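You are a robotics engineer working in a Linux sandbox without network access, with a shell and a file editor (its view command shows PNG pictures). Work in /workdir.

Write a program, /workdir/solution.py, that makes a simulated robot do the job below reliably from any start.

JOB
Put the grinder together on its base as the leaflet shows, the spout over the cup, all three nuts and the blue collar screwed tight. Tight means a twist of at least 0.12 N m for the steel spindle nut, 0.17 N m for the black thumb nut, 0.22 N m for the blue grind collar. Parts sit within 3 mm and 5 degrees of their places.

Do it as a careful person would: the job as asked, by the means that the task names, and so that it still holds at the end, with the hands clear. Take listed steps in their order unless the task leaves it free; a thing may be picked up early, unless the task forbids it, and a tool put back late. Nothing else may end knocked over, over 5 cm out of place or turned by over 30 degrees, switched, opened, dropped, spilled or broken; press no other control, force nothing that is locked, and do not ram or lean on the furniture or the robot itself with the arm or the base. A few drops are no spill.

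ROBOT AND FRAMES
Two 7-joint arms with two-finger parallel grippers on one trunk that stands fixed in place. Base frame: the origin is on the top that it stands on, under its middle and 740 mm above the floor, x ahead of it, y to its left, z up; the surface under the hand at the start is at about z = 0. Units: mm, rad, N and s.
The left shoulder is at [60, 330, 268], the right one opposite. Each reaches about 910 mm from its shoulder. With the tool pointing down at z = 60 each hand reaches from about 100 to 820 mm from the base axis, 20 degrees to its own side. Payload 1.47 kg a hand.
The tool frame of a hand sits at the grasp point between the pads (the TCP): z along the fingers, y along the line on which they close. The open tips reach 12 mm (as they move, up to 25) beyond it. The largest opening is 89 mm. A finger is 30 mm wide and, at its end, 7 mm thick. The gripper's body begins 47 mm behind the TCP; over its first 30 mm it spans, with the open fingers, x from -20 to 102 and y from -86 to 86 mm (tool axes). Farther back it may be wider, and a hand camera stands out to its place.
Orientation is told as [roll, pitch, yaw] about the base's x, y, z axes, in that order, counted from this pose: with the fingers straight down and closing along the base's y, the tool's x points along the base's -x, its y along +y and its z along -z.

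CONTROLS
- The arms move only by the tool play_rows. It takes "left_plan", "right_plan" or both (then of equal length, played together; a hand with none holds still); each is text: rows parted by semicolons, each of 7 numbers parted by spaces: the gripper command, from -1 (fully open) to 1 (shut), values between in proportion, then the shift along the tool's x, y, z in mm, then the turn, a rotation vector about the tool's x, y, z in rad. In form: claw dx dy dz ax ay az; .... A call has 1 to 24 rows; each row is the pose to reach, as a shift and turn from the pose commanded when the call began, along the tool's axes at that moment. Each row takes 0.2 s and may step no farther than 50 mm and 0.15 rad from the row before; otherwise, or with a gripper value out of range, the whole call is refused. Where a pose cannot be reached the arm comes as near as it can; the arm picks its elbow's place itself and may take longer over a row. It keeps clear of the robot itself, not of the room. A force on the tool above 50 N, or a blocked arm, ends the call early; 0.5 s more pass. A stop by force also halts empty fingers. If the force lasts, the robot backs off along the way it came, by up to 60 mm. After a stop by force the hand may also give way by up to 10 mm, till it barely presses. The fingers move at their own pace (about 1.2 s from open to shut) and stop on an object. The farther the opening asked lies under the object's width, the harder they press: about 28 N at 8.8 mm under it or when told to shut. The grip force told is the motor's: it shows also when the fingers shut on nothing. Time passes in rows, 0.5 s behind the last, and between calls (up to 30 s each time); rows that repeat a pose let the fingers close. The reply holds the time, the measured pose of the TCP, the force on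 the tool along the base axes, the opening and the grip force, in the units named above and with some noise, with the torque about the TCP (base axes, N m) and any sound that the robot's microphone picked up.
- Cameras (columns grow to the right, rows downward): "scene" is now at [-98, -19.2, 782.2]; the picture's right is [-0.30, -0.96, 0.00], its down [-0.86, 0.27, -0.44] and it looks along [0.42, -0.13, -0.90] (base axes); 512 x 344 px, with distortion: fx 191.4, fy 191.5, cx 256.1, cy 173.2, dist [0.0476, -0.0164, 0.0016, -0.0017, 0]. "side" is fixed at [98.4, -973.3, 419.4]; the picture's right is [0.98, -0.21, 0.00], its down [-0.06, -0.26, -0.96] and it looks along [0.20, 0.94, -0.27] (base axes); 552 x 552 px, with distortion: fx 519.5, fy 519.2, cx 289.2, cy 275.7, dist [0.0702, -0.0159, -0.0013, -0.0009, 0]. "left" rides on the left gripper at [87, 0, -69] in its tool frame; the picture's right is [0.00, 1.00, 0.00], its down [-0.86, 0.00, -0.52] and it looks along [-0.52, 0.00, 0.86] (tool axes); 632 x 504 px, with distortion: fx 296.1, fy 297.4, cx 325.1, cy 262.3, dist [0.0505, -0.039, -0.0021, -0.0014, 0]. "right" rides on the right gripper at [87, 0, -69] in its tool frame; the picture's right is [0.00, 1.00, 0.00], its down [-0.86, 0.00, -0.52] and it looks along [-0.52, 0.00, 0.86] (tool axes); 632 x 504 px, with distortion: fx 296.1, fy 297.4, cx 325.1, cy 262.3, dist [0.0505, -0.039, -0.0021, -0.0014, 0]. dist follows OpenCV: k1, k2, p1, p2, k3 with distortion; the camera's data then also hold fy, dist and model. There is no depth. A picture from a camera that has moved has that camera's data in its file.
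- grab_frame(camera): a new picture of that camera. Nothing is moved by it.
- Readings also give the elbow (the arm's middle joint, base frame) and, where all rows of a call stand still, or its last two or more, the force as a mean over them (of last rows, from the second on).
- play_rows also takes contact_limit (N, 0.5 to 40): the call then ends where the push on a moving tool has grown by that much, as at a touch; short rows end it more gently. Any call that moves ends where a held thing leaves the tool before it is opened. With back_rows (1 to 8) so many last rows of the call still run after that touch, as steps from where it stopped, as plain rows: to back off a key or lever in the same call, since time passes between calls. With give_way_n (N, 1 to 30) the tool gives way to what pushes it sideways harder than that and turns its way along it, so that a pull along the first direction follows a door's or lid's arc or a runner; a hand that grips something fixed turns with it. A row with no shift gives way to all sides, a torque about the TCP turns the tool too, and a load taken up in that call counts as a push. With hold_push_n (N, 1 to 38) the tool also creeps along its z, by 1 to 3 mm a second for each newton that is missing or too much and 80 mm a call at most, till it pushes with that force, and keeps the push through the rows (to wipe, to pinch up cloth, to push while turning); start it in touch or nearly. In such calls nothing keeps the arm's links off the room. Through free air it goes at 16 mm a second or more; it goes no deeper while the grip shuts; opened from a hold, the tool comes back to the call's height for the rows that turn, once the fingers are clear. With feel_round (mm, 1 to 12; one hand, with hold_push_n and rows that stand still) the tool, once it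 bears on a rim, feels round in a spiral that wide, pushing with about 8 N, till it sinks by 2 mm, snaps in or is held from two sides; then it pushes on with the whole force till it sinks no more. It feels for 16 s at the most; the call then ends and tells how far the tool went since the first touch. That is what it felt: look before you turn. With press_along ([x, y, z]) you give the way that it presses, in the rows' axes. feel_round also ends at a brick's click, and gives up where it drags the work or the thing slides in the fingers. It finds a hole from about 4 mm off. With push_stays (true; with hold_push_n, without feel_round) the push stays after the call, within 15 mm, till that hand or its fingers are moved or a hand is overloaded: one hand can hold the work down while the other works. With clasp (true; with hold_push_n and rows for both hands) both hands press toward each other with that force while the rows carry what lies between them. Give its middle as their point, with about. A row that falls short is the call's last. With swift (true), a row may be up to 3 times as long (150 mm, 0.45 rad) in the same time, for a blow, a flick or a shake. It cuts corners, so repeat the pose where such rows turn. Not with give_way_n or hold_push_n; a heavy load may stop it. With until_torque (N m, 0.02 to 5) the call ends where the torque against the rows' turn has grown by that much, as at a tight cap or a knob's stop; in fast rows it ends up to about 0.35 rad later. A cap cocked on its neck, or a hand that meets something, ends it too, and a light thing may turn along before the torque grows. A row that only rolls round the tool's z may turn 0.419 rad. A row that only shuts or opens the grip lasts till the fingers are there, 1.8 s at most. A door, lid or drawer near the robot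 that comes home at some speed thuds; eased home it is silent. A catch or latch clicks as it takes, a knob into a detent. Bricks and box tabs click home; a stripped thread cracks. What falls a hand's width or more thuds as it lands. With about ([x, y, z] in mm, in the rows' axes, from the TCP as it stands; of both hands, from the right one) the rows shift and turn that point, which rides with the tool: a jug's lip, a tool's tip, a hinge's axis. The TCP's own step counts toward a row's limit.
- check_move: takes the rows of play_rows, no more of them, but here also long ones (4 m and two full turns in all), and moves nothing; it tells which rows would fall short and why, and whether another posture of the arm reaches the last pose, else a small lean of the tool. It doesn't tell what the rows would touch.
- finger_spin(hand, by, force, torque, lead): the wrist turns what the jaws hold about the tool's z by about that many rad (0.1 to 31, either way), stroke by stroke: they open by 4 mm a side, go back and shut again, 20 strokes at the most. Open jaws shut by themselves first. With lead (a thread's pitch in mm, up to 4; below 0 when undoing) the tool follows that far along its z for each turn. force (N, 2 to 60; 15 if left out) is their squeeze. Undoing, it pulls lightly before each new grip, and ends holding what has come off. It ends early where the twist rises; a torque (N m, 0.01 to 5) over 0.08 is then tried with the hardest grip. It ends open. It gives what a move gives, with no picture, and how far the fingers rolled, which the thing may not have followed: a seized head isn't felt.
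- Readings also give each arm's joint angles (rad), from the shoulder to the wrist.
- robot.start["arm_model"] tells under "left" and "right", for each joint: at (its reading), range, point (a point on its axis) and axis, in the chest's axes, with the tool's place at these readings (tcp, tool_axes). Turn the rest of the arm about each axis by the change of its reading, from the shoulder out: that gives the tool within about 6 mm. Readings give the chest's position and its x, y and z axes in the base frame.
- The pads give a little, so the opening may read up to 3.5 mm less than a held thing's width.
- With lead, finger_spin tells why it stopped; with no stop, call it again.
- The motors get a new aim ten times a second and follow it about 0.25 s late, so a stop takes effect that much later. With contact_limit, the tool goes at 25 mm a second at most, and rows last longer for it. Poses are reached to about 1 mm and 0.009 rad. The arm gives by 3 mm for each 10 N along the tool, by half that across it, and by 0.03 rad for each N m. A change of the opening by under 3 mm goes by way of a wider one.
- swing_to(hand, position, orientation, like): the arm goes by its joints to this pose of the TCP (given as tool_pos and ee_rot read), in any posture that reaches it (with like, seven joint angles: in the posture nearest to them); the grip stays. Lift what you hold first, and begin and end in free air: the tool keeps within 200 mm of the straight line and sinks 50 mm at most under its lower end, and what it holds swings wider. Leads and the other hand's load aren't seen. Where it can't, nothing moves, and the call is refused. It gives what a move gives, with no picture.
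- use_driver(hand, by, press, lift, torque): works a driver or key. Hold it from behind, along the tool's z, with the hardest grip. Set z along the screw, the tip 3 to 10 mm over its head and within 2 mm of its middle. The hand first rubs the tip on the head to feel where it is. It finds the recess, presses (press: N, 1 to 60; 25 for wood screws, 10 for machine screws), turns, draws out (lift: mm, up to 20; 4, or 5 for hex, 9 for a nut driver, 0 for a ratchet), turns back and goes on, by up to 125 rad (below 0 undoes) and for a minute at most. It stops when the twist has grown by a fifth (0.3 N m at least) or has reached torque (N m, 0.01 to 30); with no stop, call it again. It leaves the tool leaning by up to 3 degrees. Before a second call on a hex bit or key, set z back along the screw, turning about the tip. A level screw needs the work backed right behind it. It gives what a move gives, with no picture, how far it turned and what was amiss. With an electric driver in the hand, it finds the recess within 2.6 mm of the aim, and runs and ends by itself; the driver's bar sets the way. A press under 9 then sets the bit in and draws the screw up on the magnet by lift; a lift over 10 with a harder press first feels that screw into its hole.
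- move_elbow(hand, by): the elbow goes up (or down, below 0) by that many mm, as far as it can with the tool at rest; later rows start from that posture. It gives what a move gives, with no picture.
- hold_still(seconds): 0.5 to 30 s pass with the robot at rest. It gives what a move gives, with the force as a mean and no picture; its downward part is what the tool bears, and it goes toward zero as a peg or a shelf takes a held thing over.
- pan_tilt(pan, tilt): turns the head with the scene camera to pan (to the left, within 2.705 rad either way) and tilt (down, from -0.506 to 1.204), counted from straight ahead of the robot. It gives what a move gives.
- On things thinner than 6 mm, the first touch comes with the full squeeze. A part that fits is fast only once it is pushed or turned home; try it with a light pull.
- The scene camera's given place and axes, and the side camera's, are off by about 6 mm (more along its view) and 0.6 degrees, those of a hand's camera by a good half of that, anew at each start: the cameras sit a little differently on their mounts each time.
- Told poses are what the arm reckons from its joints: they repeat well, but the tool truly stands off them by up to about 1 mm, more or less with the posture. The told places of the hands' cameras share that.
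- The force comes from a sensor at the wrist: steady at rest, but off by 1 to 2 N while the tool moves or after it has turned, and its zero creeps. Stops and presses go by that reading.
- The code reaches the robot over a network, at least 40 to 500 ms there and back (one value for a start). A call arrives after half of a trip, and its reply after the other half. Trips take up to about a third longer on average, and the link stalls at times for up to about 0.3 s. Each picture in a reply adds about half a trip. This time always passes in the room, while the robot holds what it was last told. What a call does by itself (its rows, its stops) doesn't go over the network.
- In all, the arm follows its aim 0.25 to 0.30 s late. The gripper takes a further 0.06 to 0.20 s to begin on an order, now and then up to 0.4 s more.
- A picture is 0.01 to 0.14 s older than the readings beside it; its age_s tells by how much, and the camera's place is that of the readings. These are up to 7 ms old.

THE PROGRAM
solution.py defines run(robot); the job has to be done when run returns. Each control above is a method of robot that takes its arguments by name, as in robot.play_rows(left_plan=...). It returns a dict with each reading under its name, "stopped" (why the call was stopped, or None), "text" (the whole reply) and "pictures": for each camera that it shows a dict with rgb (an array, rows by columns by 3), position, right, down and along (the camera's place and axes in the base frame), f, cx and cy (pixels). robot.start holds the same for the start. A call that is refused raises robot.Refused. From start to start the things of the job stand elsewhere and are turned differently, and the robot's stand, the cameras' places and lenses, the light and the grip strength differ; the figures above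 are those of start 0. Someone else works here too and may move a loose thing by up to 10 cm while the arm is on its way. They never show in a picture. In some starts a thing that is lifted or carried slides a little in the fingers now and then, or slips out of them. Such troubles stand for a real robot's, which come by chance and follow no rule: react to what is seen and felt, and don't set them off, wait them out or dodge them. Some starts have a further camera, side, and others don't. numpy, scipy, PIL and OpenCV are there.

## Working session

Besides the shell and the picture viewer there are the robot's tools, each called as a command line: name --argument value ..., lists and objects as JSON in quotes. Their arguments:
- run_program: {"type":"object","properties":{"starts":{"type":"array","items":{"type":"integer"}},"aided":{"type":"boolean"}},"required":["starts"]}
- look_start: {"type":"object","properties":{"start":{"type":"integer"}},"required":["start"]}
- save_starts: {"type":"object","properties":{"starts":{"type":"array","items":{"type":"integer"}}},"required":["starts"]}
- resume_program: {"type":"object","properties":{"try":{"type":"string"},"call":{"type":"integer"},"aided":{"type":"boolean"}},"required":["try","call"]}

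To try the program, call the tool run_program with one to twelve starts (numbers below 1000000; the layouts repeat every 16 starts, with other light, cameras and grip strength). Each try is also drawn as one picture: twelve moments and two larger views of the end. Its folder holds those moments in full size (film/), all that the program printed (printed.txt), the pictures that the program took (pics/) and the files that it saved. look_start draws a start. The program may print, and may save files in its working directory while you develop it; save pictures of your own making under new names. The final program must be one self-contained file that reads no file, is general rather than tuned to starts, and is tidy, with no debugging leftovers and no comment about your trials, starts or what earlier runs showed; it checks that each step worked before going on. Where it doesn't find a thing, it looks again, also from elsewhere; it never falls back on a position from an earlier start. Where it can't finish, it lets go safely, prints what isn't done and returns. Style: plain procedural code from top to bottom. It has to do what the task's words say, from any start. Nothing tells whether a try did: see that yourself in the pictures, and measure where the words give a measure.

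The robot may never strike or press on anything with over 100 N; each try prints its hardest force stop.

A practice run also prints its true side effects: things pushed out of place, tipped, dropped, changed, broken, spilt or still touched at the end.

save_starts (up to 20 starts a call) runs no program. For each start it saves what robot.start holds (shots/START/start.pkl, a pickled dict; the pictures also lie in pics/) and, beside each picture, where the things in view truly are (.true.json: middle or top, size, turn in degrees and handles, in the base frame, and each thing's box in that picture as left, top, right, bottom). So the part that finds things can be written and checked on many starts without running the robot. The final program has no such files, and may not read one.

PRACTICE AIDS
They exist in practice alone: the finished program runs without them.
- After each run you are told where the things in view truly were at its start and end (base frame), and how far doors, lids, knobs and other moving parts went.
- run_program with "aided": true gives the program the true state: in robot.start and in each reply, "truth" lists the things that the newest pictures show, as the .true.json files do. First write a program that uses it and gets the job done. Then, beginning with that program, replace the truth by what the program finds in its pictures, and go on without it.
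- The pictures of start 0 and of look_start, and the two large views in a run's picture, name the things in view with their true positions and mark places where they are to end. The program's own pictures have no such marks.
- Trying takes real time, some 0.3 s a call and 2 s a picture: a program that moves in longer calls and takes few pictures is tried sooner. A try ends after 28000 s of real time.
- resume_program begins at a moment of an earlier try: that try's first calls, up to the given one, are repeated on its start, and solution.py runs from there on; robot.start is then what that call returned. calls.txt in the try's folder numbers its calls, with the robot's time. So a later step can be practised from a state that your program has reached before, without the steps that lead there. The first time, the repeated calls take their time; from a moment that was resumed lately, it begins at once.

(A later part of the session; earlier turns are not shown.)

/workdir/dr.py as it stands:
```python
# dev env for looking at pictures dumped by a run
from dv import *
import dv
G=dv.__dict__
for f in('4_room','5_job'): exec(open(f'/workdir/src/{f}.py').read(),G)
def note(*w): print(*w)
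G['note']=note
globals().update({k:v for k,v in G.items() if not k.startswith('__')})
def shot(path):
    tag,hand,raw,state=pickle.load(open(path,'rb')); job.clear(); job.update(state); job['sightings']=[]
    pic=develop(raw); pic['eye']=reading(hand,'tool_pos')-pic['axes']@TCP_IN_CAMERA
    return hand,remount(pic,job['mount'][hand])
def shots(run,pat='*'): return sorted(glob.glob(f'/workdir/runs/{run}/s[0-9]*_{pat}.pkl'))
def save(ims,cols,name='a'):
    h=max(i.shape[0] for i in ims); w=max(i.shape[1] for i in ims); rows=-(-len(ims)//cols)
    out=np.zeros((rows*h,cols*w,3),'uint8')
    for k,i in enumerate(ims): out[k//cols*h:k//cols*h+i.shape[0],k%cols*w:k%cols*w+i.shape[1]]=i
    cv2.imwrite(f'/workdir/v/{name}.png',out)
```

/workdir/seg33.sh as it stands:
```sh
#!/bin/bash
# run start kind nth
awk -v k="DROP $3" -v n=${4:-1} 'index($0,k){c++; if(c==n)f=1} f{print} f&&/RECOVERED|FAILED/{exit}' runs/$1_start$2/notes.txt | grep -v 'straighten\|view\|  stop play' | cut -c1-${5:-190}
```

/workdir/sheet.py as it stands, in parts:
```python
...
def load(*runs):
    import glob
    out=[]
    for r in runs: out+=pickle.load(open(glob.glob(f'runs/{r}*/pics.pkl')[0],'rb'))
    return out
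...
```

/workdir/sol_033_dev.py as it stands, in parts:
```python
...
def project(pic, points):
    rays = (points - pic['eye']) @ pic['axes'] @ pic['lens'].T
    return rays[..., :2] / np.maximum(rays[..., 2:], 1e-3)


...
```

run_program --starts '[64,65,66,67,68,69,70,71,73,74,76,78]' --aided true

```text
start 64: the program ran to its end; ended at 594 s after 261 calls; force stops 0; side effects: none; picture: runs/034_start64/film.png
truly, at the start (base frame, mm): copper grounds cup middle [239.0, 116.0, 29.0], turned 176.0 degrees; brass bush middle [524.0, -392.0, 4.0], turned -79.0 degrees; white sweeper wheel middle [323.0, -269.0, 5.0], turned -26.0 degrees; cone burr middle [190.0, -183.0, 9.0], turned 165.0 degrees; green feed worm middle [316.0, -359.0, 6.0], turned -177.0 degrees; burr housing middle [413.0, 71.0, 28.0], turned 13.0 degrees; grey ring burr middle [302.0, 196.0, 19.0], turned 14.0 degrees; red throat seal middle [141.0, -52.0, 8.0], turned 122.0 degrees; clear bean hopper middle [226.0, -349.0, 34.0], turned 78.0 degrees; yellow finger guard middle [163.0, 180.0, 13.0], turned -107.0 degrees; black hopper lid middle [32.0, -178.0, 13.0], turned 30.0 degrees; steel spindle nut middle [383.0, -266.0, 7.0], turned 75.0 degrees; black thumb nut middle [271.0, 277.0, 8.0], turned -4.0 degrees; black thumb nut middle [126.0, -168.0, 8.0], turned 91.0 degrees; blue grind collar middle [471.0, -83.0, 16.0], turned 82.0 degrees; grinder base middle [315.0, -100.0, 72.0], turned -90.0 degrees
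truly, at the end (base frame, mm): copper grounds cup middle [239.0, 116.0, 29.0], turned 176.0 degrees; brass bush middle [524.0, -392.0, 4.0], turned -79.0 degrees; white sweeper wheel middle [319.0, -276.0, 5.0], turned -37.0 degrees; cone burr middle [190.0, -183.0, 9.0], turned 165.0 degrees; green feed worm middle [316.0, -359.0, 6.0], turned -177.0 degrees; burr housing middle [413.0, 71.0, 28.0], turned 13.0 degrees; grey ring burr middle [302.0, 196.0, 19.0], turned 14.0 degrees; red throat seal middle [141.0, -52.0, 8.0], turned 122.0 degrees; clear bean hopper middle [419.0, -310.0, 34.0], turned -2.0 degrees; yellow finger guard middle [163.0, 180.0, 13.0], turned -107.0 degrees; black hopper lid middle [32.0, -178.0, 13.0], turned 30.0 degrees; steel spindle nut middle [420.0, -220.0, 7.0], turned -70.0 degrees; black thumb nut middle [271.0, 277.0, 8.0], turned -4.0 degrees; black thumb nut middle [126.0, -168.0, 8.0], turned 91.0 degrees; blue grind collar middle [471.0, -83.0, 16.0], turned 82.0 degrees
recovered spindle nut [(0, [-27.0, -96.0])] 101
recovered hopper [(69, [-21.0, -390.0])] 116
recovered hopper [(69, [3.0, -150.0])] 142

start 65: the program ran to its end; ended at 511 s after 184 calls; force stops 0; side effects: none; picture: runs/034_start65/film.png
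truly, at the start (base frame, mm): copper grounds cup middle [285.0, 77.0, 29.0], turned 59.0 degrees; brass bush middle [373.0, -267.0, 4.0], turned 113.0 degrees; white sweeper wheel middle [192.0, -248.0, 5.0], turned 43.0 degrees; cone burr middle [477.0, -137.0, 9.0], turned 49.0 degrees; green feed worm middle [197.0, -354.0, 6.0], turned -36.0 degrees; burr housing middle [445.0, 132.0, 28.0], turned -72.0 degrees; grey ring burr middle [284.0, -259.0, 19.0], turned -4.0 degrees; red throat seal middle [142.0, -27.0, 8.0], turned -51.0 degrees; clear bean hopper middle [450.0, -307.0, 34.0], turned -88.0 degrees; yellow finger guard middle [321.0, 185.0, 13.0], turned 95.0 degrees; black hopper lid middle [334.0, -465.0, 13.0], turned -43.0 degrees; steel spindle nut middle [110.0, -223.0, 7.0], turned -130.0 degrees; black thumb nut middle [395.0, 345.0, 8.0], turned 116.0 degrees; black thumb nut middle [315.0, 275.0, 8.0], turned -144.0 degrees; blue grind collar middle [150.0, -132.0, 16.0], turned -18.0 degrees; grinder base middle [315.0, -100.0, 72.0], turned -90.0 degrees
truly, at the end (base frame, mm): copper grounds cup middle [285.0, 77.0, 29.0], turned 59.0 degrees; brass bush middle [373.0, -267.0, 4.0], turned 113.0 degrees; white sweeper wheel middle [192.0, -248.0, 5.0], turned 43.0 degrees; cone burr middle [477.0, -137.0, 9.0], turned 49.0 degrees; green feed worm middle [197.0, -354.0, 6.0], turned -36.0 degrees; burr housing middle [445.0, 132.0, 28.0], turned -72.0 degrees; grey ring burr middle [284.0, -259.0, 19.0], turned -4.0 degrees; red throat seal middle [142.0, -27.0, 8.0], turned -51.0 degrees; clear bean hopper middle [397.0, -108.0, 107.0], turned -179.0 degrees; yellow finger guard middle [321.0, 185.0, 13.0], turned 95.0 degrees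; black hopper lid middle [334.0, -465.0, 13.0], turned -43.0 degrees; steel spindle nut middle [110.0, -223.0, 7.0], turned -130.0 degrees; black thumb nut middle [395.0, 345.0, 8.0], turned 116.0 degrees; black thumb nut middle [315.0, 275.0, 8.0], turned -144.0 degrees; blue grind collar middle [150.0, -132.0, 16.0], turned -18.0 degrees
FAILED spindle nut 
FAILED hopper over budget

start 66: the program ran to its end; ended at 783 s after 302 calls; force stops 0; side effects: none; picture: runs/034_start66/film.png
truly, at the start (base frame, mm): copper grounds cup middle [470.0, 535.0, 29.0], turned 163.0 degrees; brass bush middle [114.0, 140.0, 4.0], turned 144.0 degrees; white sweeper wheel middle [21.0, 135.0, 5.0], turned 99.0 degrees; cone burr middle [332.0, -84.0, 9.0], turned 59.0 degrees; green feed worm middle [375.0, 29.0, 6.0], turned 157.0 degrees; burr housing middle [729.0, 158.0, 28.0], turned -41.0 degrees; grey ring burr middle [359.0, 455.0, 19.0], turned 80.0 degrees; red throat seal middle [289.0, 345.0, 8.0], turned 114.0 degrees; clear bean hopper middle [175.0, -95.0, 34.0], turned -163.0 degrees; yellow finger guard middle [567.0, 502.0, 13.0], turned -87.0 degrees; black hopper lid middle [143.0, 204.0, 13.0], turned 128.0 degrees; steel spindle nut middle [289.0, -21.0, 7.0], turned -3.0 degrees; black thumb nut middle [546.0, 375.0, 8.0], turned 130.0 degrees; black thumb nut middle [473.0, 386.0, 8.0], turned -122.0 degrees; blue grind collar middle [499.0, 92.0, 16.0], turned -58.0 degrees; leaflet middle [546.0, -95.0, 133.0], turned -131.0 degrees
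truly, at the end (base frame, mm): copper grounds cup middle [470.0, 535.0, 29.0], turned 163.0 degrees; brass bush middle [114.0, 140.0, 4.0], turned 144.0 degrees; white sweeper wheel middle [21.0, 135.0, 5.0], turned 99.0 degrees; cone burr middle [332.0, -84.0, 9.0], turned 59.0 degrees; green feed worm middle [375.0, 29.0, 6.0], turned 157.0 degrees; burr housing middle [729.0, 158.0, 28.0], turned -41.0 degrees; grey ring burr middle [359.0, 455.0, 19.0], turned 80.0 degrees; red throat seal middle [289.0, 345.0, 8.0], turned 114.0 degrees; clear bean hopper middle [392.0, 185.0, 118.0], turned 173.0 degrees; yellow finger guard middle [567.0, 502.0, 13.0], turned -87.0 degrees; black hopper lid middle [143.0, 204.0, 13.0], turned 128.0 degrees; steel spindle nut middle [523.0, 212.0, 7.0], turned -18.0 degrees; black thumb nut middle [546.0, 375.0, 8.0], turned 130.0 degrees; black thumb nut middle [473.0, 386.0, 8.0], turned -122.0 degrees; blue grind collar middle [563.0, 168.0, 16.0], turned -56.0 degrees; leaflet middle [546.0, -95.0, 133.0], turned -131.0 degrees
recovered spindle nut [(0, [60.0, -25.0])] 87
recovered hopper [(0, [18.0, -225.0])] 63
FAILED hopper over budget

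start 67: the program ran to its end; ended at 631 s after 237 calls; force stops 0; side effects: none; picture: runs/034_start67/film.png
truly, at the start (base frame, mm): copper grounds cup middle [148.0, 594.0, 29.0], turned -58.0 degrees; brass bush middle [71.0, 226.0, 4.0], turned -111.0 degrees; white sweeper wheel middle [259.0, -243.0, 5.0], turned 29.0 degrees; cone burr middle [418.0, 334.0, 9.0], turned -68.0 degrees; green feed worm middle [290.0, -129.0, 6.0], turned 171.0 degrees; burr housing middle [450.0, 455.0, 28.0], turned -94.0 degrees; grey ring burr middle [134.0, 166.0, 19.0], turned 167.0 degrees; red throat seal middle [184.0, 315.0, 8.0], turned -78.0 degrees; clear bean hopper middle [97.0, 58.0, 34.0], turned 29.0 degrees; yellow finger guard middle [251.0, 418.0, 13.0], turned -80.0 degrees; black hopper lid middle [209.0, 15.0, 13.0], turned 118.0 degrees; steel spindle nut middle [333.0, 63.0, 7.0], turned -119.0 degrees; black thumb nut middle [169.0, 99.0, 8.0], turned -74.0 degrees; black thumb nut middle [296.0, 355.0, 8.0], turned -51.0 degrees; blue grind collar middle [101.0, -36.0, 16.0], turned -173.0 degrees; leaflet middle [599.0, 84.0, 133.0], turned -77.0 degrees
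truly, at the end (base frame, mm): copper grounds cup middle [148.0, 594.0, 29.0], turned -58.0 degrees; brass bush middle [71.0, 226.0, 4.0], turned -111.0 degrees; white sweeper wheel middle [259.0, -243.0, 5.0], turned 29.0 degrees; cone burr middle [418.0, 334.0, 9.0], turned -68.0 degrees; green feed worm middle [290.0, -129.0, 6.0], turned 171.0 degrees; burr housing middle [450.0, 455.0, 28.0], turned -94.0 degrees; grey ring burr middle [134.0, 166.0, 19.0], turned 167.0 degrees; red throat seal middle [184.0, 315.0, 8.0], turned -78.0 degrees; clear bean hopper middle [260.0, 204.0, 38.0], turned 93.0 degrees; yellow finger guard middle [251.0, 418.0, 13.0], turned -80.0 degrees; black hopper lid middle [209.0, 15.0, 13.0], turned 118.0 degrees; steel spindle nut middle [420.0, 50.0, 7.0], turned -102.0 degrees; black thumb nut middle [169.0, 99.0, 8.0], turned -74.0 degrees; black thumb nut middle [296.0, 355.0, 8.0], turned -51.0 degrees; blue grind collar middle [101.0, -36.0, 16.0], turned -173.0 degrees; grinder base middle [315.0, 200.0, 72.0], turned -90.0 degrees
recovered spindle nut [(0, [61.0, -53.0])] 87
FAILED hopper over budget

start 68: the program ran to its end; ended at 685 s after 271 calls; force stops 0; side effects: none; picture: runs/034_start68/film.png
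truly, at the start (base frame, mm): copper grounds cup middle [112.0, -20.0, 29.0], turned -94.0 degrees; brass bush middle [127.0, -200.0, 4.0], turned -108.0 degrees; white sweeper wheel middle [366.0, -487.0, 5.0], turned 32.0 degrees; cone burr middle [192.0, -304.0, 9.0], turned 60.0 degrees; green feed worm middle [652.0, -193.0, 6.0], turned -132.0 degrees; burr housing middle [305.0, 51.0, 28.0], turned -38.0 degrees; grey ring burr middle [410.0, -43.0, 19.0], turned -91.0 degrees; red throat seal middle [74.0, 116.0, 8.0], turned 155.0 degrees; clear bean hopper middle [498.0, -115.0, 34.0], turned 43.0 degrees; yellow finger guard middle [209.0, -115.0, 13.0], turned -65.0 degrees; black hopper lid middle [461.0, -428.0, 13.0], turned 177.0 degrees; steel spindle nut middle [412.0, -322.0, 7.0], turned 21.0 degrees; black thumb nut middle [142.0, 49.0, 8.0], turned 53.0 degrees; black thumb nut middle [183.0, -192.0, 8.0], turned 106.0 degrees; blue grind collar middle [268.0, -379.0, 16.0], turned 165.0 degrees; grinder base middle [364.0, -201.0, 72.0], turned -45.0 degrees
truly, at the end (base frame, mm): copper grounds cup middle [112.0, -20.0, 29.0], turned -94.0 degrees; brass bush middle [127.0, -200.0, 4.0], turned -108.0 degrees; white sweeper wheel middle [366.0, -487.0, 5.0], turned 32.0 degrees; cone burr middle [192.0, -304.0, 9.0], turned 60.0 degrees; green feed worm middle [652.0, -193.0, 6.0], turned -132.0 degrees; burr housing middle [305.0, 51.0, 28.0], turned -38.0 degrees; grey ring burr middle [410.0, -43.0, 19.0], turned -91.0 degrees; red throat seal middle [74.0, 116.0, 8.0], turned 155.0 degrees; clear bean hopper middle [538.0, -79.0, 29.0], turned -29.0 degrees; yellow finger guard middle [209.0, -115.0, 13.0], turned -65.0 degrees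; black hopper lid middle [461.0, -428.0, 13.0], turned 177.0 degrees; steel spindle nut middle [521.0, -254.0, 7.0], turned 17.0 degrees; black thumb nut middle [142.0, 49.0, 8.0], turned 53.0 degrees; black thumb nut middle [183.0, -192.0, 8.0], turned 106.0 degrees; blue grind collar middle [268.0, -379.0, 16.0], turned 165.0 degrees
recovered spindle nut [(0, [5.0, -96.0])] 88
FAILED hopper over budget

start 69: the program ran to its end; ended at 594 s after 266 calls; force stops 0; side effects: none; picture: runs/034_start69/film.png
truly, at the start (base frame, mm): copper grounds cup middle [464.0, 36.0, 29.0], turned 105.0 degrees; brass bush middle [341.0, -429.0, 4.0], turned -45.0 degrees; white sweeper wheel middle [177.0, -308.0, 5.0], turned 169.0 degrees; cone burr middle [300.0, -373.0, 9.0], turned -68.0 degrees; green feed worm middle [120.0, -135.0, 6.0], turned 172.0 degrees; burr housing middle [503.0, 217.0, 28.0], turned 142.0 degrees; grey ring burr middle [146.0, -44.0, 19.0], turned 155.0 degrees; red throat seal middle [246.0, 57.0, 8.0], turned -180.0 degrees; clear bean hopper middle [481.0, -74.0, 34.0], turned -60.0 degrees; yellow finger guard middle [115.0, 179.0, 13.0], turned -43.0 degrees; black hopper lid middle [397.0, -531.0, 13.0], turned 57.0 degrees; steel spindle nut middle [465.0, -267.0, 7.0], turned 108.0 degrees; black thumb nut middle [230.0, 336.0, 8.0], turned -145.0 degrees; black thumb nut middle [259.0, 277.0, 8.0], turned 6.0 degrees; blue grind collar middle [392.0, -291.0, 16.0], turned -95.0 degrees; grinder base middle [315.0, -100.0, 72.0], turned -90.0 degrees
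truly, at the end (base frame, mm): copper grounds cup middle [464.0, 36.0, 29.0], turned 105.0 degrees; brass bush middle [341.0, -429.0, 4.0], turned -45.0 degrees; white sweeper wheel middle [177.0, -308.0, 5.0], turned 169.0 degrees; cone burr middle [300.0, -373.0, 9.0], turned -68.0 degrees; green feed worm middle [120.0, -135.0, 6.0], turned 172.0 degrees; burr housing middle [503.0, 217.0, 28.0], turned 142.0 degrees; grey ring burr middle [146.0, -44.0, 19.0], turned 155.0 degrees; red throat seal middle [246.0, 57.0, 8.0], turned -180.0 degrees; clear bean hopper middle [300.0, 140.0, 34.0], turned -153.0 degrees; yellow finger guard middle [115.0, 179.0, 13.0], turned -43.0 degrees; black hopper lid middle [397.0, -531.0, 13.0], turned 57.0 degrees; steel spindle nut middle [465.0, -267.0, 7.0], turned 108.0 degrees; black thumb nut middle [230.0, 336.0, 8.0], turned -145.0 degrees; black thumb nut middle [360.0, 79.0, 8.0], turned 120.0 degrees; blue grind collar middle [392.0, -291.0, 16.0], turned -95.0 degrees
recovered thumb nut [(0, [-119.0, 436.0]), (0, [12.0, 98.0])] 112
recovered hopper [(69, [112.0, 79.0])] 157
recovered hopper [(69, [-24.0, 219.0])] 115

start 70: the program ran to its end; ended at 625 s after 247 calls; force stops 0; side effects: none; picture: runs/034_start70/film.png
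truly, at the start (base frame, mm): copper grounds cup middle [177.0, -45.0, 29.0], turned -162.0 degrees; brass bush middle [218.0, -325.0, 4.0], turned 172.0 degrees; white sweeper wheel middle [206.0, -408.0, 5.0], turned 67.0 degrees; cone burr middle [331.0, -323.0, 9.0], turned 143.0 degrees; green feed worm middle [157.0, -292.0, 6.0], turned 124.0 degrees; burr housing middle [439.0, 168.0, 28.0], turned 116.0 degrees; grey ring burr middle [183.0, 284.0, 19.0], turned -97.0 degrees; red throat seal middle [169.0, 156.0, 8.0], turned -131.0 degrees; clear bean hopper middle [309.0, -420.0, 34.0], turned -140.0 degrees; yellow finger guard middle [286.0, 147.0, 13.0], turned 113.0 degrees; black hopper lid middle [474.0, -127.0, 13.0], turned 113.0 degrees; steel spindle nut middle [538.0, -424.0, 7.0], turned 80.0 degrees; black thumb nut middle [206.0, 28.0, 8.0], turned 152.0 degrees; black thumb nut middle [473.0, 18.0, 8.0], turned 75.0 degrees; blue grind collar middle [464.0, -277.0, 16.0], turned 164.0 degrees; grinder base middle [315.0, -100.0, 72.0], turned -90.0 degrees
truly, at the end (base frame, mm): copper grounds cup middle [177.0, -45.0, 29.0], turned -162.0 degrees; brass bush middle [218.0, -325.0, 4.0], turned 172.0 degrees; white sweeper wheel middle [206.0, -408.0, 5.0], turned 67.0 degrees; cone burr middle [331.0, -323.0, 9.0], turned 143.0 degrees; green feed worm middle [157.0, -292.0, 6.0], turned 124.0 degrees; burr housing middle [439.0, 168.0, 28.0], turned 116.0 degrees; grey ring burr middle [183.0, 284.0, 19.0], turned -97.0 degrees; red throat seal middle [169.0, 156.0, 8.0], turned -131.0 degrees; clear bean hopper middle [451.0, -460.0, 34.0], turned 18.0 degrees; yellow finger guard middle [286.0, 147.0, 13.0], turned 113.0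 degrees; black hopper lid middle [474.0, -127.0, 13.0], turned 113.0 degrees; steel spindle nut middle [538.0, -424.0, 7.0], turned 80.0 degrees; black thumb nut middle [208.0, 49.0, 8.0], turned 154.0 degrees; black thumb nut middle [327.0, -3.0, 8.0], turned -158.0 degrees; blue grind collar middle [464.0, -277.0, 16.0], turned 164.0 degrees
recovered thumb nut [(0, [-142.0, 129.0]), (0, [-22.0, 97.0])] 142
recovered hopper [(69, [-34.0, -114.0])] 298

start 71: the program ran to its end; ended at 917 s after 329 calls; force stops 0; side effects: none; picture: runs/034_start71/film.png
truly, at the start (base frame, mm): copper grounds cup middle [241.0, -303.0, 29.0], turned -82.0 degrees; brass bush middle [229.0, 19.0, 4.0], turned -6.0 degrees; white sweeper wheel middle [533.0, -450.0, 5.0], turned 124.0 degrees; cone burr middle [360.0, -269.0, 9.0], turned 178.0 degrees; green feed worm middle [297.0, 60.0, 6.0], turned -69.0 degrees; burr housing middle [450.0, 105.0, 28.0], turned 84.0 degrees; grey ring burr middle [235.0, 146.0, 19.0], turned 179.0 degrees; red throat seal middle [467.0, -79.0, 8.0], turned 157.0 degrees; clear bean hopper middle [337.0, -400.0, 34.0], turned 3.0 degrees; yellow finger guard middle [337.0, 172.0, 13.0], turned -34.0 degrees; black hopper lid middle [160.0, -435.0, 13.0], turned 169.0 degrees; steel spindle nut middle [534.0, -267.0, 7.0], turned -169.0 degrees; black thumb nut middle [208.0, 237.0, 8.0], turned -111.0 degrees; black thumb nut middle [127.0, -94.0, 8.0], turned -168.0 degrees; blue grind collar middle [436.0, -263.0, 16.0], turned -5.0 degrees; grinder base middle [315.0, -100.0, 72.0], turned -90.0 degrees
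truly, at the end (base frame, mm): copper grounds cup middle [241.0, -303.0, 29.0], turned -82.0 degrees; brass bush middle [229.0, 19.0, 4.0], turned -6.0 degrees; white sweeper wheel middle [533.0, -450.0, 5.0], turned 124.0 degrees; cone burr middle [331.0, -250.0, 9.0], turned 99.0 degrees; green feed worm middle [297.0, 60.0, 6.0], turned -69.0 degrees; burr housing middle [450.0, 105.0, 28.0], turned 84.0 degrees; grey ring burr middle [235.0, 146.0, 19.0], turned 179.0 degrees; red throat seal middle [467.0, -79.0, 8.0], turned 157.0 degrees; clear bean hopper middle [386.0, -181.0, 112.0], turned 20.0 degrees; yellow finger guard middle [344.0, 141.0, 13.0], turned -117.0 degrees; black hopper lid middle [160.0, -435.0, 13.0], turned 169.0 degrees; steel spindle nut middle [534.0, -267.0, 7.0], turned -169.0 degrees; black thumb nut middle [208.0, 237.0, 8.0], turned -111.0 degrees; black thumb nut middle [127.0, -94.0, 8.0], turned -168.0 degrees; blue grind collar middle [436.0, -263.0, 16.0], turned -5.0 degrees
recovered cone [(0, [19.0, -101.0])] 270
FAILED hopper over budget

start 73: the program ran to its end; ended at 581 s after 242 calls; force stops 0; side effects: none; picture: runs/034_start73/film.png
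truly, at the start (base frame, mm): copper grounds cup middle [221.0, 344.0, 29.0], turned 93.0 degrees; brass bush middle [280.0, -28.0, 4.0], turned -148.0 degrees; white sweeper wheel middle [378.0, -70.0, 5.0], turned 29.0 degrees; cone burr middle [170.0, -173.0, 9.0], turned -11.0 degrees; green feed worm middle [448.0, -137.0, 6.0], turned 84.0 degrees; burr housing middle [418.0, 390.0, 28.0], turned -94.0 degrees; grey ring burr middle [481.0, 174.0, 19.0], turned 50.0 degrees; red throat seal middle [209.0, 505.0, 8.0], turned -88.0 degrees; clear bean hopper middle [272.0, -114.0, 34.0], turned 116.0 degrees; yellow finger guard middle [380.0, 540.0, 13.0], turned 40.0 degrees; black hopper lid middle [453.0, -211.0, 13.0], turned 3.0 degrees; steel spindle nut middle [248.0, 27.0, 7.0], turned -21.0 degrees; black thumb nut middle [304.0, 359.0, 8.0], turned -53.0 degrees; black thumb nut middle [267.0, 283.0, 8.0], turned -92.0 degrees; blue grind collar middle [485.0, 49.0, 16.0], turned 92.0 degrees; grinder base middle [315.0, 150.0, 72.0], turned -90.0 degrees
truly, at the end (base frame, mm): copper grounds cup middle [221.0, 344.0, 29.0], turned 93.0 degrees; brass bush middle [280.0, -27.0, 4.0], turned -148.0 degrees; white sweeper wheel middle [378.0, -69.0, 5.0], turned 29.0 degrees; cone burr middle [170.0, -173.0, 9.0], turned -11.0 degrees; green feed worm middle [448.0, -137.0, 6.0], turned 84.0 degrees; burr housing middle [418.0, 391.0, 28.0], turned -98.0 degrees; grey ring burr middle [481.0, 174.0, 19.0], turned 50.0 degrees; red throat seal middle [209.0, 505.0, 8.0], turned -88.0 degrees; clear bean hopper middle [209.0, 31.0, 34.0], turned 71.0 degrees; yellow finger guard middle [380.0, 540.0, 13.0], turned 40.0 degrees; black hopper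 lid middle [453.0, -211.0, 13.0], turned 3.0 degrees; steel spindle nut middle [331.0, 480.0, 7.0], turned 150.0 degrees; black thumb nut middle [304.0, 359.0, 8.0], turned -53.0 degrees; black thumb nut middle [267.0, 283.0, 8.0], turned -92.0 degrees; blue grind collar middle [487.0, 45.0, 16.0], turned 94.0 degrees
recovered spindle nut [(90, [80.0, 152.0])] 102
recovered hopper [(72, [58.0, -255.0])] 125
recovered hopper [(69, [80.0, -124.0])] 125

start 74: the program ran to its end; ended at 693 s after 245 calls; force stops 0; side effects: none; picture: runs/034_start74/film.png
truly, at the start (base frame, mm): copper grounds cup middle [195.0, 416.0, 29.0], turned 124.0 degrees; brass bush middle [112.0, 131.0, 4.0], turned -121.0 degrees; white sweeper wheel middle [402.0, -183.0, 5.0], turned 160.0 degrees; cone burr middle [63.0, -164.0, 9.0], turned 114.0 degrees; green feed worm middle [244.0, -242.0, 6.0], turned -78.0 degrees; burr housing middle [433.0, 226.0, 28.0], turned -90.0 degrees; grey ring burr middle [140.0, 49.0, 19.0], turned -5.0 degrees; red throat seal middle [481.0, 383.0, 8.0], turned -71.0 degrees; clear bean hopper middle [450.0, -292.0, 34.0], turned 87.0 degrees; yellow finger guard middle [187.0, 184.0, 13.0], turned 107.0 degrees; black hopper lid middle [309.0, -151.0, 13.0], turned 118.0 degrees; steel spindle nut middle [250.0, -327.0, 7.0], turned 146.0 degrees; black thumb nut middle [316.0, 158.0, 8.0], turned 6.0 degrees; black thumb nut middle [183.0, 335.0, 8.0], turned -97.0 degrees; blue grind collar middle [173.0, -89.0, 16.0], turned -101.0 degrees; grinder base middle [315.0, 0.0, 72.0], turned -90.0 degrees
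truly, at the end (base frame, mm): copper grounds cup middle [195.0, 416.0, 29.0], turned 124.0 degrees; brass bush middle [112.0, 131.0, 4.0], turned -121.0 degrees; white sweeper wheel middle [402.0, -183.0, 5.0], turned 160.0 degrees; cone burr middle [450.0, 90.0, 9.0], turned 137.0 degrees; green feed worm middle [244.0, -242.0, 6.0], turned -78.0 degrees; burr housing middle [433.0, 226.0, 28.0], turned -90.0 degrees; grey ring burr middle [140.0, 49.0, 19.0], turned -5.0 degrees; red throat seal middle [481.0, 383.0, 8.0], turned -71.0 degrees; clear bean hopper middle [350.0, 1.0, 118.0], turned 79.0 degrees; yellow finger guard middle [187.0, 184.0, 13.0], turned 107.0 degrees; black hopper lid middle [309.0, -151.0, 13.0], turned 118.0 degrees; steel spindle nut middle [250.0, -327.0, 7.0], turned 146.0 degrees; black thumb nut middle [316.0, 158.0, 8.0], turned 6.0 degrees; black thumb nut middle [183.0, 335.0, 8.0], turned -97.0 degrees; blue grind collar middle [173.0, -89.0, 16.0], turned -101.0 degrees
recovered cone [(0, [66.0, 29.0])] 97
FAILED hopper over budget

start 76: the program ran to its end; ended at 763 s after 345 calls; force stops 1, the hardest at 50 N; side effects: none; picture: runs/034_start76/film.png
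truly, at the start (base frame, mm): copper grounds cup middle [257.0, 210.0, 29.0], turned -171.0 degrees; brass bush middle [406.0, -75.0, 4.0], turned 134.0 degrees; white sweeper wheel middle [130.0, 35.0, 5.0], turned -173.0 degrees; cone burr middle [449.0, -15.0, 9.0], turned -178.0 degrees; green feed worm middle [224.0, -194.0, 6.0], turned -159.0 degrees; burr housing middle [383.0, 210.0, 28.0], turned 72.0 degrees; grey ring burr middle [402.0, -191.0, 19.0], turned -36.0 degrees; red throat seal middle [251.0, 331.0, 8.0], turned 118.0 degrees; clear bean hopper middle [337.0, -330.0, 34.0], turned 38.0 degrees; yellow finger guard middle [25.0, 221.0, 13.0], turned -102.0 degrees; black hopper lid middle [184.0, -449.0, 13.0], turned 51.0 degrees; steel spindle nut middle [185.0, -324.0, 7.0], turned -64.0 degrees; black thumb nut middle [408.0, 54.0, 8.0], turned 11.0 degrees; black thumb nut middle [273.0, 135.0, 8.0], turned -78.0 degrees; blue grind collar middle [296.0, -223.0, 16.0], turned 93.0 degrees; leaflet middle [607.0, -46.0, 133.0], turned -87.0 degrees
truly, at the end (base frame, mm): copper grounds cup middle [257.0, 210.0, 29.0], turned -171.0 degrees; brass bush middle [406.0, -75.0, 4.0], turned 134.0 degrees; white sweeper wheel middle [130.0, 35.0, 5.0], turned -173.0 degrees; cone burr middle [449.0, -15.0, 9.0], turned -178.0 degrees; green feed worm middle [430.0, -260.0, 6.0], turned 79.0 degrees; burr housing middle [383.0, 210.0, 28.0], turned 72.0 degrees; grey ring burr middle [402.0, -191.0, 19.0], turned -36.0 degrees; red throat seal middle [251.0, 331.0, 8.0], turned 118.0 degrees; clear bean hopper middle [400.0, -350.0, 34.0], turned 66.0 degrees; yellow finger guard middle [25.0, 221.0, 13.0], turned -102.0 degrees;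 black hopper lid middle [184.0, -449.0, 13.0], turned 51.0 degrees; steel spindle nut middle [185.0, -324.0, 7.0], turned -64.0 degrees; black thumb nut middle [408.0, 54.0, 8.0], turned 11.0 degrees; black thumb nut middle [273.0, 135.0, 8.0], turned -78.0 degrees; blue grind collar middle [244.0, -295.0, 16.0], turned 88.0 degrees
recovered worm [(0, [-11.0, -103.0])] 137
recovered hopper [(0, [54.0, -212.0])] 67
recovered hopper [(90, [15.0, -168.0])] 338

start 78: the program ran to its end; ended at 450 s after 182 calls; force stops 0; side effects: none; picture: runs/034_start78/film.png
truly, at the start (base frame, mm): copper grounds cup middle [188.0, 84.0, 29.0], turned 144.0 degrees; brass bush middle [55.0, -403.0, 4.0], turned 151.0 degrees; white sweeper wheel middle [435.0, -332.0, 5.0], turned 81.0 degrees; cone burr middle [465.0, -241.0, 9.0], turned 31.0 degrees; green feed worm middle [117.0, -244.0, 6.0], turned -91.0 degrees; burr housing middle [458.0, -2.0, 28.0], turned 91.0 degrees; grey ring burr middle [315.0, 2.0, 19.0], turned -44.0 degrees; red throat seal middle [326.0, 101.0, 8.0], turned -162.0 degrees; clear bean hopper middle [228.0, -588.0, 34.0], turned 16.0 degrees; yellow finger guard middle [453.0, 148.0, 13.0], turned -171.0 degrees; black hopper lid middle [451.0, -550.0, 13.0], turned 38.0 degrees; steel spindle nut middle [134.0, -159.0, 7.0], turned 79.0 degrees; black thumb nut middle [467.0, -141.0, 8.0], turned -74.0 degrees; black thumb nut middle [189.0, -98.0, 8.0], turned -23.0 degrees; blue grind collar middle [282.0, -391.0, 16.0], turned 151.0 degrees; grinder base middle [315.0, -200.0, 72.0], turned -90.0 degrees
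truly, at the end (base frame, mm): copper grounds cup middle [188.0, 84.0, 29.0], turned 144.0 degrees; brass bush middle [55.0, -403.0, 4.0], turned 151.0 degrees; white sweeper wheel middle [435.0, -332.0, 5.0], turned 81.0 degrees; cone burr middle [242.0, -49.0, 9.0], turned 46.0 degrees; green feed worm middle [117.0, -244.0, 6.0], turned -91.0 degrees; burr housing middle [458.0, -2.0, 28.0], turned 91.0 degrees; grey ring burr middle [315.0, 2.0, 19.0], turned -44.0 degrees; red throat seal middle [326.0, 101.0, 8.0], turned -162.0 degrees; clear bean hopper middle [388.0, -410.0, 34.0], turned -6.0 degrees; yellow finger guard middle [453.0, 148.0, 13.0], turned -171.0 degrees; black hopper lid middle [451.0, -550.0, 13.0], turned 38.0 degrees; steel spindle nut middle [134.0, -159.0, 7.0], turned 79.0 degrees; black thumb nut middle [467.0, -141.0, 8.0], turned -74.0 degrees; black thumb nut middle [189.0, -98.0, 8.0], turned -23.0 degrees; blue grind collar middle [282.0, -391.0, 16.0], turned 151.0 degrees; grinder base middle [315.0, -200.0, 72.0], turned -90.0 degrees
recovered cone [(0, [66.0, 59.0])] 90
recovered hopper [(0, [-78.0, -321.0])] 60
recovered hopper [(0, [16.0, -133.0])] 70
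```

```bash
cd /workdir; sed -i 's/grep -v .straighten.|view.|  stop play./grep -v "straighten\\|view\\|  stop play\\|travel miss"/' seg33.sh; cat seg33.sh | tail -1; ./seg33.sh 034 67 hopper 1 210 | head -24; echo; ./seg33.sh 034 68 hopper 1 210 | head -24; echo; grep -n "stop play" runs/034_start76/notes.txt | cut -c1-170
```

```text
awk -v k="DROP $3" -v n=${4:-1} 'index($0,k){c++; if(c==n)f=1} f{print} f&&/RECOVERED|FAILED/{exit}' runs/$1_start$2/notes.txt | grep -v "straighten\|view\|  stop play\|travel miss" | cut -c1-${5:-190}
[229] DROP hopper row 9 of 14 at [299.5  138.37 155.74] [-50.85 -61.04] 
[230]   LOST hopper between [96.83 57.99] [350.23 200.04]
[250]   close [409.12  52.85] [(0.71, 'spindle nut', [11.4, -2.5], 0, 0), (0.63, 'spindle nut', [11.4, -2.5], 0, 0), (0.57, 'cone', [12.5, -3.0], 0, 0), (0.4, 'hopper', [100.7, 129.4], 69, 134)]
[264]   examined 0.13 [420.84  50.68  32.98] lean 0 lowest -1.0
[264]     truth [([260.0, 204.0, 38.0], 79)]
[293]   close [509.86 182.26] [(0.55, 'spindle nut', [11.6, -24.8], 10, 85), (0.3, 'hopper', [24.2, 27.7], 16, 70), (0.27, 'hopper', [23.3, -12.4], 16, 69), (0.23, 'housing', [23.1, 5.3], 0, 0)]
[312]   examined 0.26 [540.55 192.25  34.89] lean 46 lowest -1.0
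[332]   examined 0.23 [529.92 192.72  38.76] lean 23 lowest 0.8
[332]     truth [([260.0, 204.0, 38.0], 79)]
[362]   close [529.8  262.41] [(0.33, 'hopper', [8.3, -1.3], 0, 0), (0.24, 'housing', [8.6, -10.1], 0, 0), (0.24, 'thumb nut', [1.4, 3.4], 0, 0), (0.22, 'housing', [7.5, 4.6], 0, 0)]
[382]   examined 0.15 [559.92 273.25  33.23] lean 180 lowest -0.8
[382]     truth [([260.0, 204.0, 38.0], 79)]
[407]   close [ 271.63 -224.15] [(0.7, 'sweeper', [-11.9, -18.7], 0, 0), (0.49, 'spindle nut', [-10.2, -18.3], 0, 0), (0.47, 'cone', [-9.1, -17.1], 0, 0), (0.43, 'spindle nut', [0.5, -1.5], 0, 0)]
[424]   examined 0.17 [ 260.35 -233.03   34.27] lean 0 lowest 0.3
[424]     truth [([260.0, 204.0, 38.0], 79)]
[459]   close [426.41  55.49] [(0.73, 'spindle nut', [-5.6, -4.7], 0, 0), (0.64, 'spindle nut', [-5.7, -4.7], 0, 0), (0.64, 'spindle nut', [-5.7, -4.7], 0, 0), (0.57, 'cone', [-4.2, -4.9], 0, 0)]
[470]   examined 0.14 [418.95  48.72  33.45] lean 0 lowest -0.6
[470]     truth [([260.0, 204.0, 38.0], 79)]
[564]   close [180.84 358.7 ] [(0.17, 'hopper', [120.2, -4.4], 0, 0)]
[581]   examined 0.33 [195.09 335.8   39.24] lean 29 lowest 1.3
[581]     truth [([260.0, 204.0, 38.0], 79)]
[581]   grip hopper left r 130 roll 1.3 tilt -0.45 room 29
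[598]   low [ 5.38  0.17 63.33] dz 0.7 shift [ 0.03 -1.19 -0.01] 0.2
[601]   gap 0.0

[237] DROP hopper row 7 of 8 at [ 388.51 -176.27  218.1 ] [-0.29  0.05] 
[238]   LOST hopper between [ 498.02 -114.76] [ 388.89 -176.53]
[256]   close [ 438.73 -111.63] [(0.69, 'hopper', [0.1, -1.7], 16, 69), (0.41, 'spindle nut', [10.2, -25.5], 0, 0), (0.36, 'spindle nut', [-16.8, 12.8], 0, 0), (0.33, 'sweeper', [-11.7, -13.6], 0, 0)]
[270]   examined 0.61 [ 438.89 -113.12   28.01] lean 69 lowest -0.5
[270]     truth [([439.0, -113.0, 28.0], 69)]
[270]   check [ 463.83 -120.66   52.01   -0.29   -0.15] right hand would fall short: row 14, 15, 16 (row 14: joint 7 at its end (1 is at the shoulder); short by 0.0 mm and 1.606 rad; another posture of the arm 
[270]   check [ 449.79 -116.42   54.05   -0.29    0.5 ] right hand would fall short: row 14, 15, 16 (row 14: joint 7 at its end (1 is at the shoulder); short by 0.0 mm and 1.344 rad; another posture of the arm 
[270]   grip hopper right r 415 roll 2.3 tilt 0.9 room -7
[291]   low [ 7.26 -0.48 86.68] dz 16.2 shift [ 0.12 -0.41  0.15] 0.6
[299]   close [ 438.89 -113.12] [(0.68, 'hopper', [0.1, 0.3], 16, 70), (0.34, 'spindle nut', [-18.4, 12.0], 0, 0), (0.33, 'sweeper', [-10.9, -11.6], 0, 0), (0.32, 'housing', [8.8, -0.2], 0, 0)]
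[314]   examined 0.63 [ 438.89 -112.7    28.19] lean 69 lowest -0.3
[314]     truth [([439.0, -113.0, 28.0], 69)]
[314]   grip hopper right r 416 roll -0.9 tilt -0.15 room -6
[336]   low [-51.93   0.64  85.46] dz 46.0 shift [ 0.05 -0.2  -0.01] 0.57
[341]   close [ 438.89 -112.7 ] [(0.68, 'hopper', [-0.1, -0.3], 16, 70), (0.36, 'spindle nut', [-18.4, 11.5], 0, 0), (0.34, 'sweeper', [-11.3, -12.0], 0, 0), (0.34, 'spindle nut', [-2.9, 6.4], 0, 0)]
[355]   examined 0.62 [ 438.75 -112.79   27.99] lean 69 lowest -0.6
[355]     truth [([439.0, -113.0, 28.0], 69)]
[355]   grip hopper right r 415 roll 2.3 tilt 1.1 room -6
[376]   low [-2.27 -0.11 79.26] dz 7.7 shift [-0.12 -0.58 -0.23] 0.6
[384]   close [ 438.75 -112.79] [(0.68, 'hopper', [0.1, -0.2], 16, 70), (0.36, 'spindle nut', [11.3, -24.1], 0, 0), (0.34, 'spindle nut', [-18.1, 11.5], 0, 0), (0.33, 'sweeper', [-11.4, -12.0], 0, 0)]
[399]   examined 0.63 [ 438.82 -112.73   27.88] lean 69 lowest -0.7
[399]     truth [([439.0, -113.0, 28.0], 69)]
[399]   grip hopper right r 415 roll -0.9 tilt 0.5 room -6
[424]   low [-58.82   1.06  63.72] dz 50.9 shift [ 0.07 -0.14  0.04] 0.56

15:[113]   stop play_rows stopped in row 8 (right hand): the force on the tool changed by as much as was asked; the commanded pose now lies on the row's line, as far alon
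28:[172]   stop play_rows stopped in row 5 (right hand): the force on the tool passed its limit at 50 N (the readings are from after the stop); the commanded pose is now 
29:[173]   stop play_rows stopped in row 2 (right hand): the force on the tool changed by as much as was asked; the commanded pose now lies on the row's line, as far alon
48:[260]   stop play_rows stopped in row 15 (right hand): the force on the tool changed by as much as was asked; the commanded pose now lies on the row's line, as far alo
68:[347]   stop play_rows stopped in row 5 (right hand): the held thing left the tool; the commanded pose is now the measured one
89:[470]   stop play_rows stopped in row 13 (right hand): the force on the tool changed by as much as was asked; the commanded pose now lies on the row's line, as far alo
90:[472]   stop play_rows stopped in row 2 (right hand): the force on the tool changed by as much as was asked; the commanded pose now lies on the row's line, as far alon
118:[621]   stop play_rows stopped in row 11 (right hand): the force on the tool changed by as much as was asked; the commanded pose now lies on the row's line, as far al
119:[622]   stop play_rows stopped in row 3 (right hand): the force on the tool changed by as much as was asked; the commanded pose now lies on the row's line, as far alo
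140:[699]   stop play_rows stopped in row 15 (right hand): the force on the tool changed by as much as was asked; the commanded pose now lies on the row's line, as far al
152:[758]   stop play_rows stopped in row 15 (right hand): the force on the tool changed by as much as was asked; the commanded pose now lies on the row's line, as far al
```

```bash
cd /workdir && ./seg33.sh 034 76 hopper 2 190 | head -60; echo; sed -n '/PART spindle/,/FAILED/p' runs/034_start65/notes.txt | cut -c1-200 | head
```

```text
[413] DROP hopper row 5 of 11 at [ 335.12 -139.81  139.25] [ 35.27 -90.01] 
[414]   LOST hopper between [ 338.72 -255.71] [307.3  -64.88]
[437]   close [ 308.31 -235.77] [(0.35, 'hopper', [-7.4, 10.8], 16, 69), (0.31, 'spindle nut', [-11.0, 2.8], 0, 0), (0.3, 'spindle nut', [24.1, 9.4], 0, 0), (0.29, 'spindle nut', [12.0, -18.
[452]   examined 0.32 [ 309.83 -229.25   32.44] lean 180 lowest -1.6
[452]     truth [([315.0, -218.0, 29.0], 90)]
[452]   grip hopper right r 269 roll -1.0 tilt -0.6 room 12
[472]   low [-19.54   0.98 -22.64] dz 3.2 shift [ 0.13  0.69 -0.09] 0.23
[474]   shut 35.2 [-19.59   1.15 -23.2 ] shift [ 0.61  0.01 -0.42] 0.1 0.26
[480]   set down [ 342.8  -437.18   30.63   -1.48    1.3 ] [ 0.5  -0.52 83.27  0.    0.01] 21.2
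[480]   check [ 350.06 -359.76   31.97    1.02    1.3 ] right hand would fall short: row 6 (row 6: joint 5 at its end (1 is at the shoulder); short by 8.0 mm and 0.192 rad; another posture o
[480]   check [ 358.18 -300.01   31.97    2.03    1.3 ] right hand would fall short: row 6, 14 (row 6: joint 5 at its end (1 is at the shoulder); short by 5.0 mm and 0.087 rad; another postu
[480]   check [ 439.21 -359.57   31.97    1.07    1.3 ] right hand would fall short: row 6 (row 6: joint 5 at its end (1 is at the shoulder); short by 5.0 mm and 0.122 rad; another posture o
[483]   LOST hopper between [ 309.83 -229.25] [ 341.87 -436.01]
[510]   close [ 297.71 -420.49] [(0.41, 'hopper', [-18.0, -8.8], 16, 70), (0.22, 'cone', [-8.6, 16.9], 0, 0), (0.2, 'hopper', [-105.9, 94.3], 0, 0)]
[535]   examined 0.4 [ 280.2  -429.54   31.89] lean 68 lowest 3.2
[535]     truth [([306.0, -428.0, 29.0], 90)]
[535]   grip hopper right r 262 roll -2.3 tilt 0.0 room 28
[558]   low [-54.4   -0.55  30.22] dz 0.4 shift [-0.5  -0.37  0.  ] 0.2
[561]   gap 0.0
[577]   close [ 280.2  -429.54] [(0.29, 'hopper', [-3.6, 2.7], 16, 69), (0.17, 'hopper', [-90.7, 100.3], 0, 0), (0.15, 'hopper', [-138.5, 171.2], 69, 135)]
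[604]   examined 0.35 [ 298.31 -422.09   28.27] lean 70 lowest -0.4
[604]     truth [([306.0, -428.0, 29.0], 90)]
[604]   grip hopper right r 231 roll 0.7 tilt 0.0 room 44
[622]   low [-56.6   -1.52  32.38] dz 4.8 shift [ 0.07 -0.19 -0.  ] 0.23
[624]   shut 31.3 [-58.08  -3.47  34.74] shift [0.12 0.86 0.01] 1.1 0.29
[630]   set down [ 333.93 -422.37   66.44    0.92    1.23] [-1.23  0.27 79.16 -0.    0.  ] 20.7
[631]   LOST hopper between [ 267.65 -431.3 ] [ 338.06 -409.41]
[652]   close [ 387.27 -340.27] [(0.69, 'hopper', [-5.4, -5.5], 16, 69), (0.27, 'spindle nut', [-19.7, 1.5], 0, 0), (0.24, 'cone', [24.8, 7.2], 0, 0), (0.24, 'spindle nut', [26.3, 6.3], 0, 0
[669]   examined 0.62 [ 381.93 -345.71   28.54] lean 69 lowest 0.1
[669]     truth [([382.0, -346.0, 29.0], 69)]
[669]   check [ 398.65 -329.94   50.14    0.76    0.  ] right hand would fall short: row 14, 15, 16 (row 14: joint 2, 7 at its end (1 is at the shoulder); short by 1.0 mm and 1.466 rad; anot
[669]   check [ 388.34 -339.67   52.08    0.76   -0.15] right hand would fall short: row 14, 15, 16 (row 14: joint 2, 7 at its end (1 is at the shoulder); short by 2.0 mm and 1.484 rad; anot
[669]   check [ 390.92 -337.23   53.4     0.76   -0.3 ] right hand would fall short: row 14, 15, 16 (row 14: joint 2, 7 at its end (1 is at the shoulder); short by 1.0 mm and 1.553 rad; anot
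[669]   check [ 393.29 -335.     53.4     0.76    0.3 ] right hand would fall short: row 14, 15, 16 (row 14: joint 7 at its end (1 is at the shoulder); short by 0.0 mm and 1.292 rad; another
[669]   check [ 393.29 -335.     54.05    0.76   -0.45] right hand would fall short: row 14, 15, 16 (row 14: joint 2, 7 at its end (1 is at the shoulder); short by 2.0 mm and 1.606 rad; anot
[669]   check [ 395.46 -332.96   54.02    0.76   -0.6 ] right hand would fall short: row 14, 15, 16 (row 14: the arm would meet the robot's body; short by 0.0 mm and 1.833 rad; another postu
[669]   grip hopper right r 301 roll -2.3 tilt 0.5 room 46
[687]   low [23.2   0.32 51.67] dz 0.6 shift [0.04 0.15 0.02] 0.46
[689]   shut 58.0 [23.17  0.84 51.81] shift [ 0.43 -0.64  0.24] -0.6 0.51
[699]   set down [ 395.26 -359.32   57.5    -2.06   -0.6 ] [ 1.14 -0.28  0.6   6.29  0.  ] 58.0
[708]   close [ 401.62 -347.93] [(0.78, 'hopper', [-0.5, -2.8], 0, 0), (0.59, 'hopper', [-0.5, -2.8], 0, 0), (0.33, 'cone', [0.3, -1.0], 0, 0), (0.29, 'spindle nut', [2.4, -1.5], 0, 0)]
[730]   examined 0.72 [ 401.11 -350.59   32.48] lean 0 lowest -1.5
[730]     truth [([401.0, -351.0, 34.0], 0)]
[730]   grip hopper right r 342 roll 0.0 tilt 0.0 room 40
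[748]   low [-0.34 -0.11 69.  ] dz -0.2 shift [-0.4   0.17 -0.  ] 0.44
[750]   shut 58.0 [-0.57 -0.   69.3 ] shift [-0.35 -0.05 -0.  ] 0.0 0.43
[750] RECOVERED hopper [(array([ 315., -218.,   29.]), 90, array([  15., -168.]))] 338

[86] PART spindle nut
[92]   close [ 109.17 -225.11] [(0.72, 'spindle nut', [1.8, 2.0], 0, 0), (0.6, 'cone', [3.4, 5.5], 0, 0), (0.6, 'spindle nut', [82.9, -22.4], 0, 0), (0.38, 'sweeper', [1.3, 0.9], 0, 0)]
[92]   grip spindle nut right r 118 roll -0.8 tilt -0.45 room 16
[102]   low [-9.3   2.92 55.64] dz 23.6 shift [ 1.55  1.2  -0.24] 0.49
[102] FAILED spindle nut 
```

```bash
cd /workdir && sed -n 9,40p runs/034_start76/notes.txt | cut -c1-200; grep -n "172\.\|171\.\|170\." runs/034_start76/calls.txt | cut -c1-250 | head
```

```text
[88] PART worm
[94]   close [ 224.07 -192.22] [(0.74, 'worm', [0.3, -1.1], 0, 0)]
[94]   grip worm right r 214 roll -0.6 tilt 0.0 room 17
[102]   low [-7.51  0.43 30.14] dz 0.3 shift [ 0.06  0.04 -0.01] 0.47
[104]   shut 20.5 [-7.61  0.   30.24] shift [-0.29 -0.15  0.04] 0.0 0.52
[106]   base [-0.24  0.17 -0.13] 0.91
[113]   stop play_rows stopped in row 8 (right hand): the force on the tool changed by as much as was asked; the commanded pose now lies on the row's line, as far along as t
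[113] PLACED worm [-0.1  -0.09 77.44  6.28  0.  ] [13.649496336834234, 15.868095729233053]
[116] DROP worm
[117]   LOST worm between [ 289.3  -157.31] [ 288.76 -158.77]
[122]    view [ 304.6  -145.4   330.4     0.65    0.  ] [(array([ 289., -153.,    6.]), 0, array([ -11., -103.]))]
[126]    view [ 305.7  -146.4   330.1     0.64   -0.  ] [(array([ 289., -153.,    6.]), 0, array([ -11., -103.]))]
[135]   straighten [ 0.21 -0.35  0.61  2.71  0.29  0.74  2.12] [ 0.68 -0.41  0.12  2.64  0.06  0.91  2.29]
[137]   close [ 289.82 -152.71] [(0.7, 'worm', [-0.5, -1.2], 0, 0), (0.69, 'worm', [-0.5, -1.2], 0, 0)]
[149]   straighten [ 1.26 -0.57 -0.64  2.8  -0.44  0.87 -1.23] [ 0.74 -0.58 -0.09  2.72 -0.06  1.   -1.52]
[161]   straighten [ 0.17 -0.53  0.51  2.8   0.34  0.84  1.31] [ 0.57 -0.58  0.08  2.73  0.05  0.99  1.52]
[162]   examined 0.44 [ 289.86 -153.73    6.15] lean 0 lowest 0.1
[162]     truth [([289.0, -153.0, 6.0], 0)]
[162]   grip worm right r 290 roll -2.2 tilt 0.0 room 0
[172]   stop play_rows stopped in row 5 (right hand): the force on the tool passed its limit at 50 N (the readings are from after the stop); the commanded pose is now the me
[173]   stop play_rows stopped in row 2 (right hand): the force on the tool changed by as much as was asked; the commanded pose now lies on the row's line, as far along as t
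[173]   low [ 0.24 -0.19 31.4 ] dz 3.9 shift [ 0.18  0.25 -0.  ] 0.48
[175]   close [ 289.86 -153.73] [(0.69, 'worm', [-0.7, -0.1], 0, 0), (0.68, 'worm', [-0.7, -0.1], 0, 0)]
[188]   straighten [ 1.03 -0.51 -0.41  2.81 -0.26  0.83 -1.37] [ 0.75 -0.58 -0.09  2.72 -0.06  1.   -1.52]
[199]   straighten [ 0.17 -0.53  0.51  2.8   0.34  0.84  1.3 ] [ 0.57 -0.58  0.09  2.73  0.05  0.99  1.52]
[201]   examined 0.47 [ 289.58 -153.72    5.68] lean 0 lowest -0.3
[201]     truth [([289.0, -153.0, 6.0], 0)]
[201]   grip worm right r 289 roll -2.2 tilt -0.15 room 11
[210]   low [-7.74 -0.27 30.3 ] dz 0.4 shift [ 0.2   0.14 -0.03] 0.51
[212]   shut 20.5 [-7.83 -0.   30.31] shift [-0.43  0.    0.07] 0.0 0.43
[220]   set down [ 426.58 -271.97   28.82   -1.81   -0.15] [ 0.32  0.27 -1.12  6.28 -0.  ] 20.5
[224]   straighten [ 0.25  0.09 -0.11  2.64  0.41  0.38  1.58] [ 0.15 -0.23  0.01  2.5   0.01  0.87  1.97]
80:80 170.7 s play_rows
81:81 172.2 s play_rows
```

```bash
cd /workdir && cat > t_h9.py <<'E'
from dr import *
import sys
def at(run,clock,pat='*'):
    S=[(pickle.load(open(p,'rb'))[3]['readings']['clock'],p) for p in shots(run,pat)]
    i=min(range(len(S)),key=lambda i:abs(S[i][0]-clock)); return [p for c,p in S],i
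if __name__=='__main__':
    ims=[]
    for run,c,xy in(('034_start76',437,(315,-218)),('034_start76',510,(306,-428))):
        P,i=at(run,c,'close_hopper')
        for p in P[i:i+3]:
            hand,pic=shot(p); u,v=project(pic,np.array([*xy,29.])).astype(int)
            im=cv2.copyMakeBorder(pic['image'],150,150,150,150,cv2.BORDER_CONSTANT)[v:v+300,u:u+300]
            ims.append(cv2.resize(im[...,::-1],None,fx=1.4,fy=1.4)); print(p)
    save(ims,3)
E
python3 t_h9.py
```

```text
/workdir/runs/034_start76/s058_close_hopper.pkl
/workdir/runs/034_start76/s059_close_hopper.pkl
/workdir/runs/034_start76/s060_close_hopper.pkl
/workdir/runs/034_start76/s065_close_hopper.pkl
/workdir/runs/034_start76/s066_close_hopper.pkl
/workdir/runs/034_start76/s067_close_hopper.pkl
```

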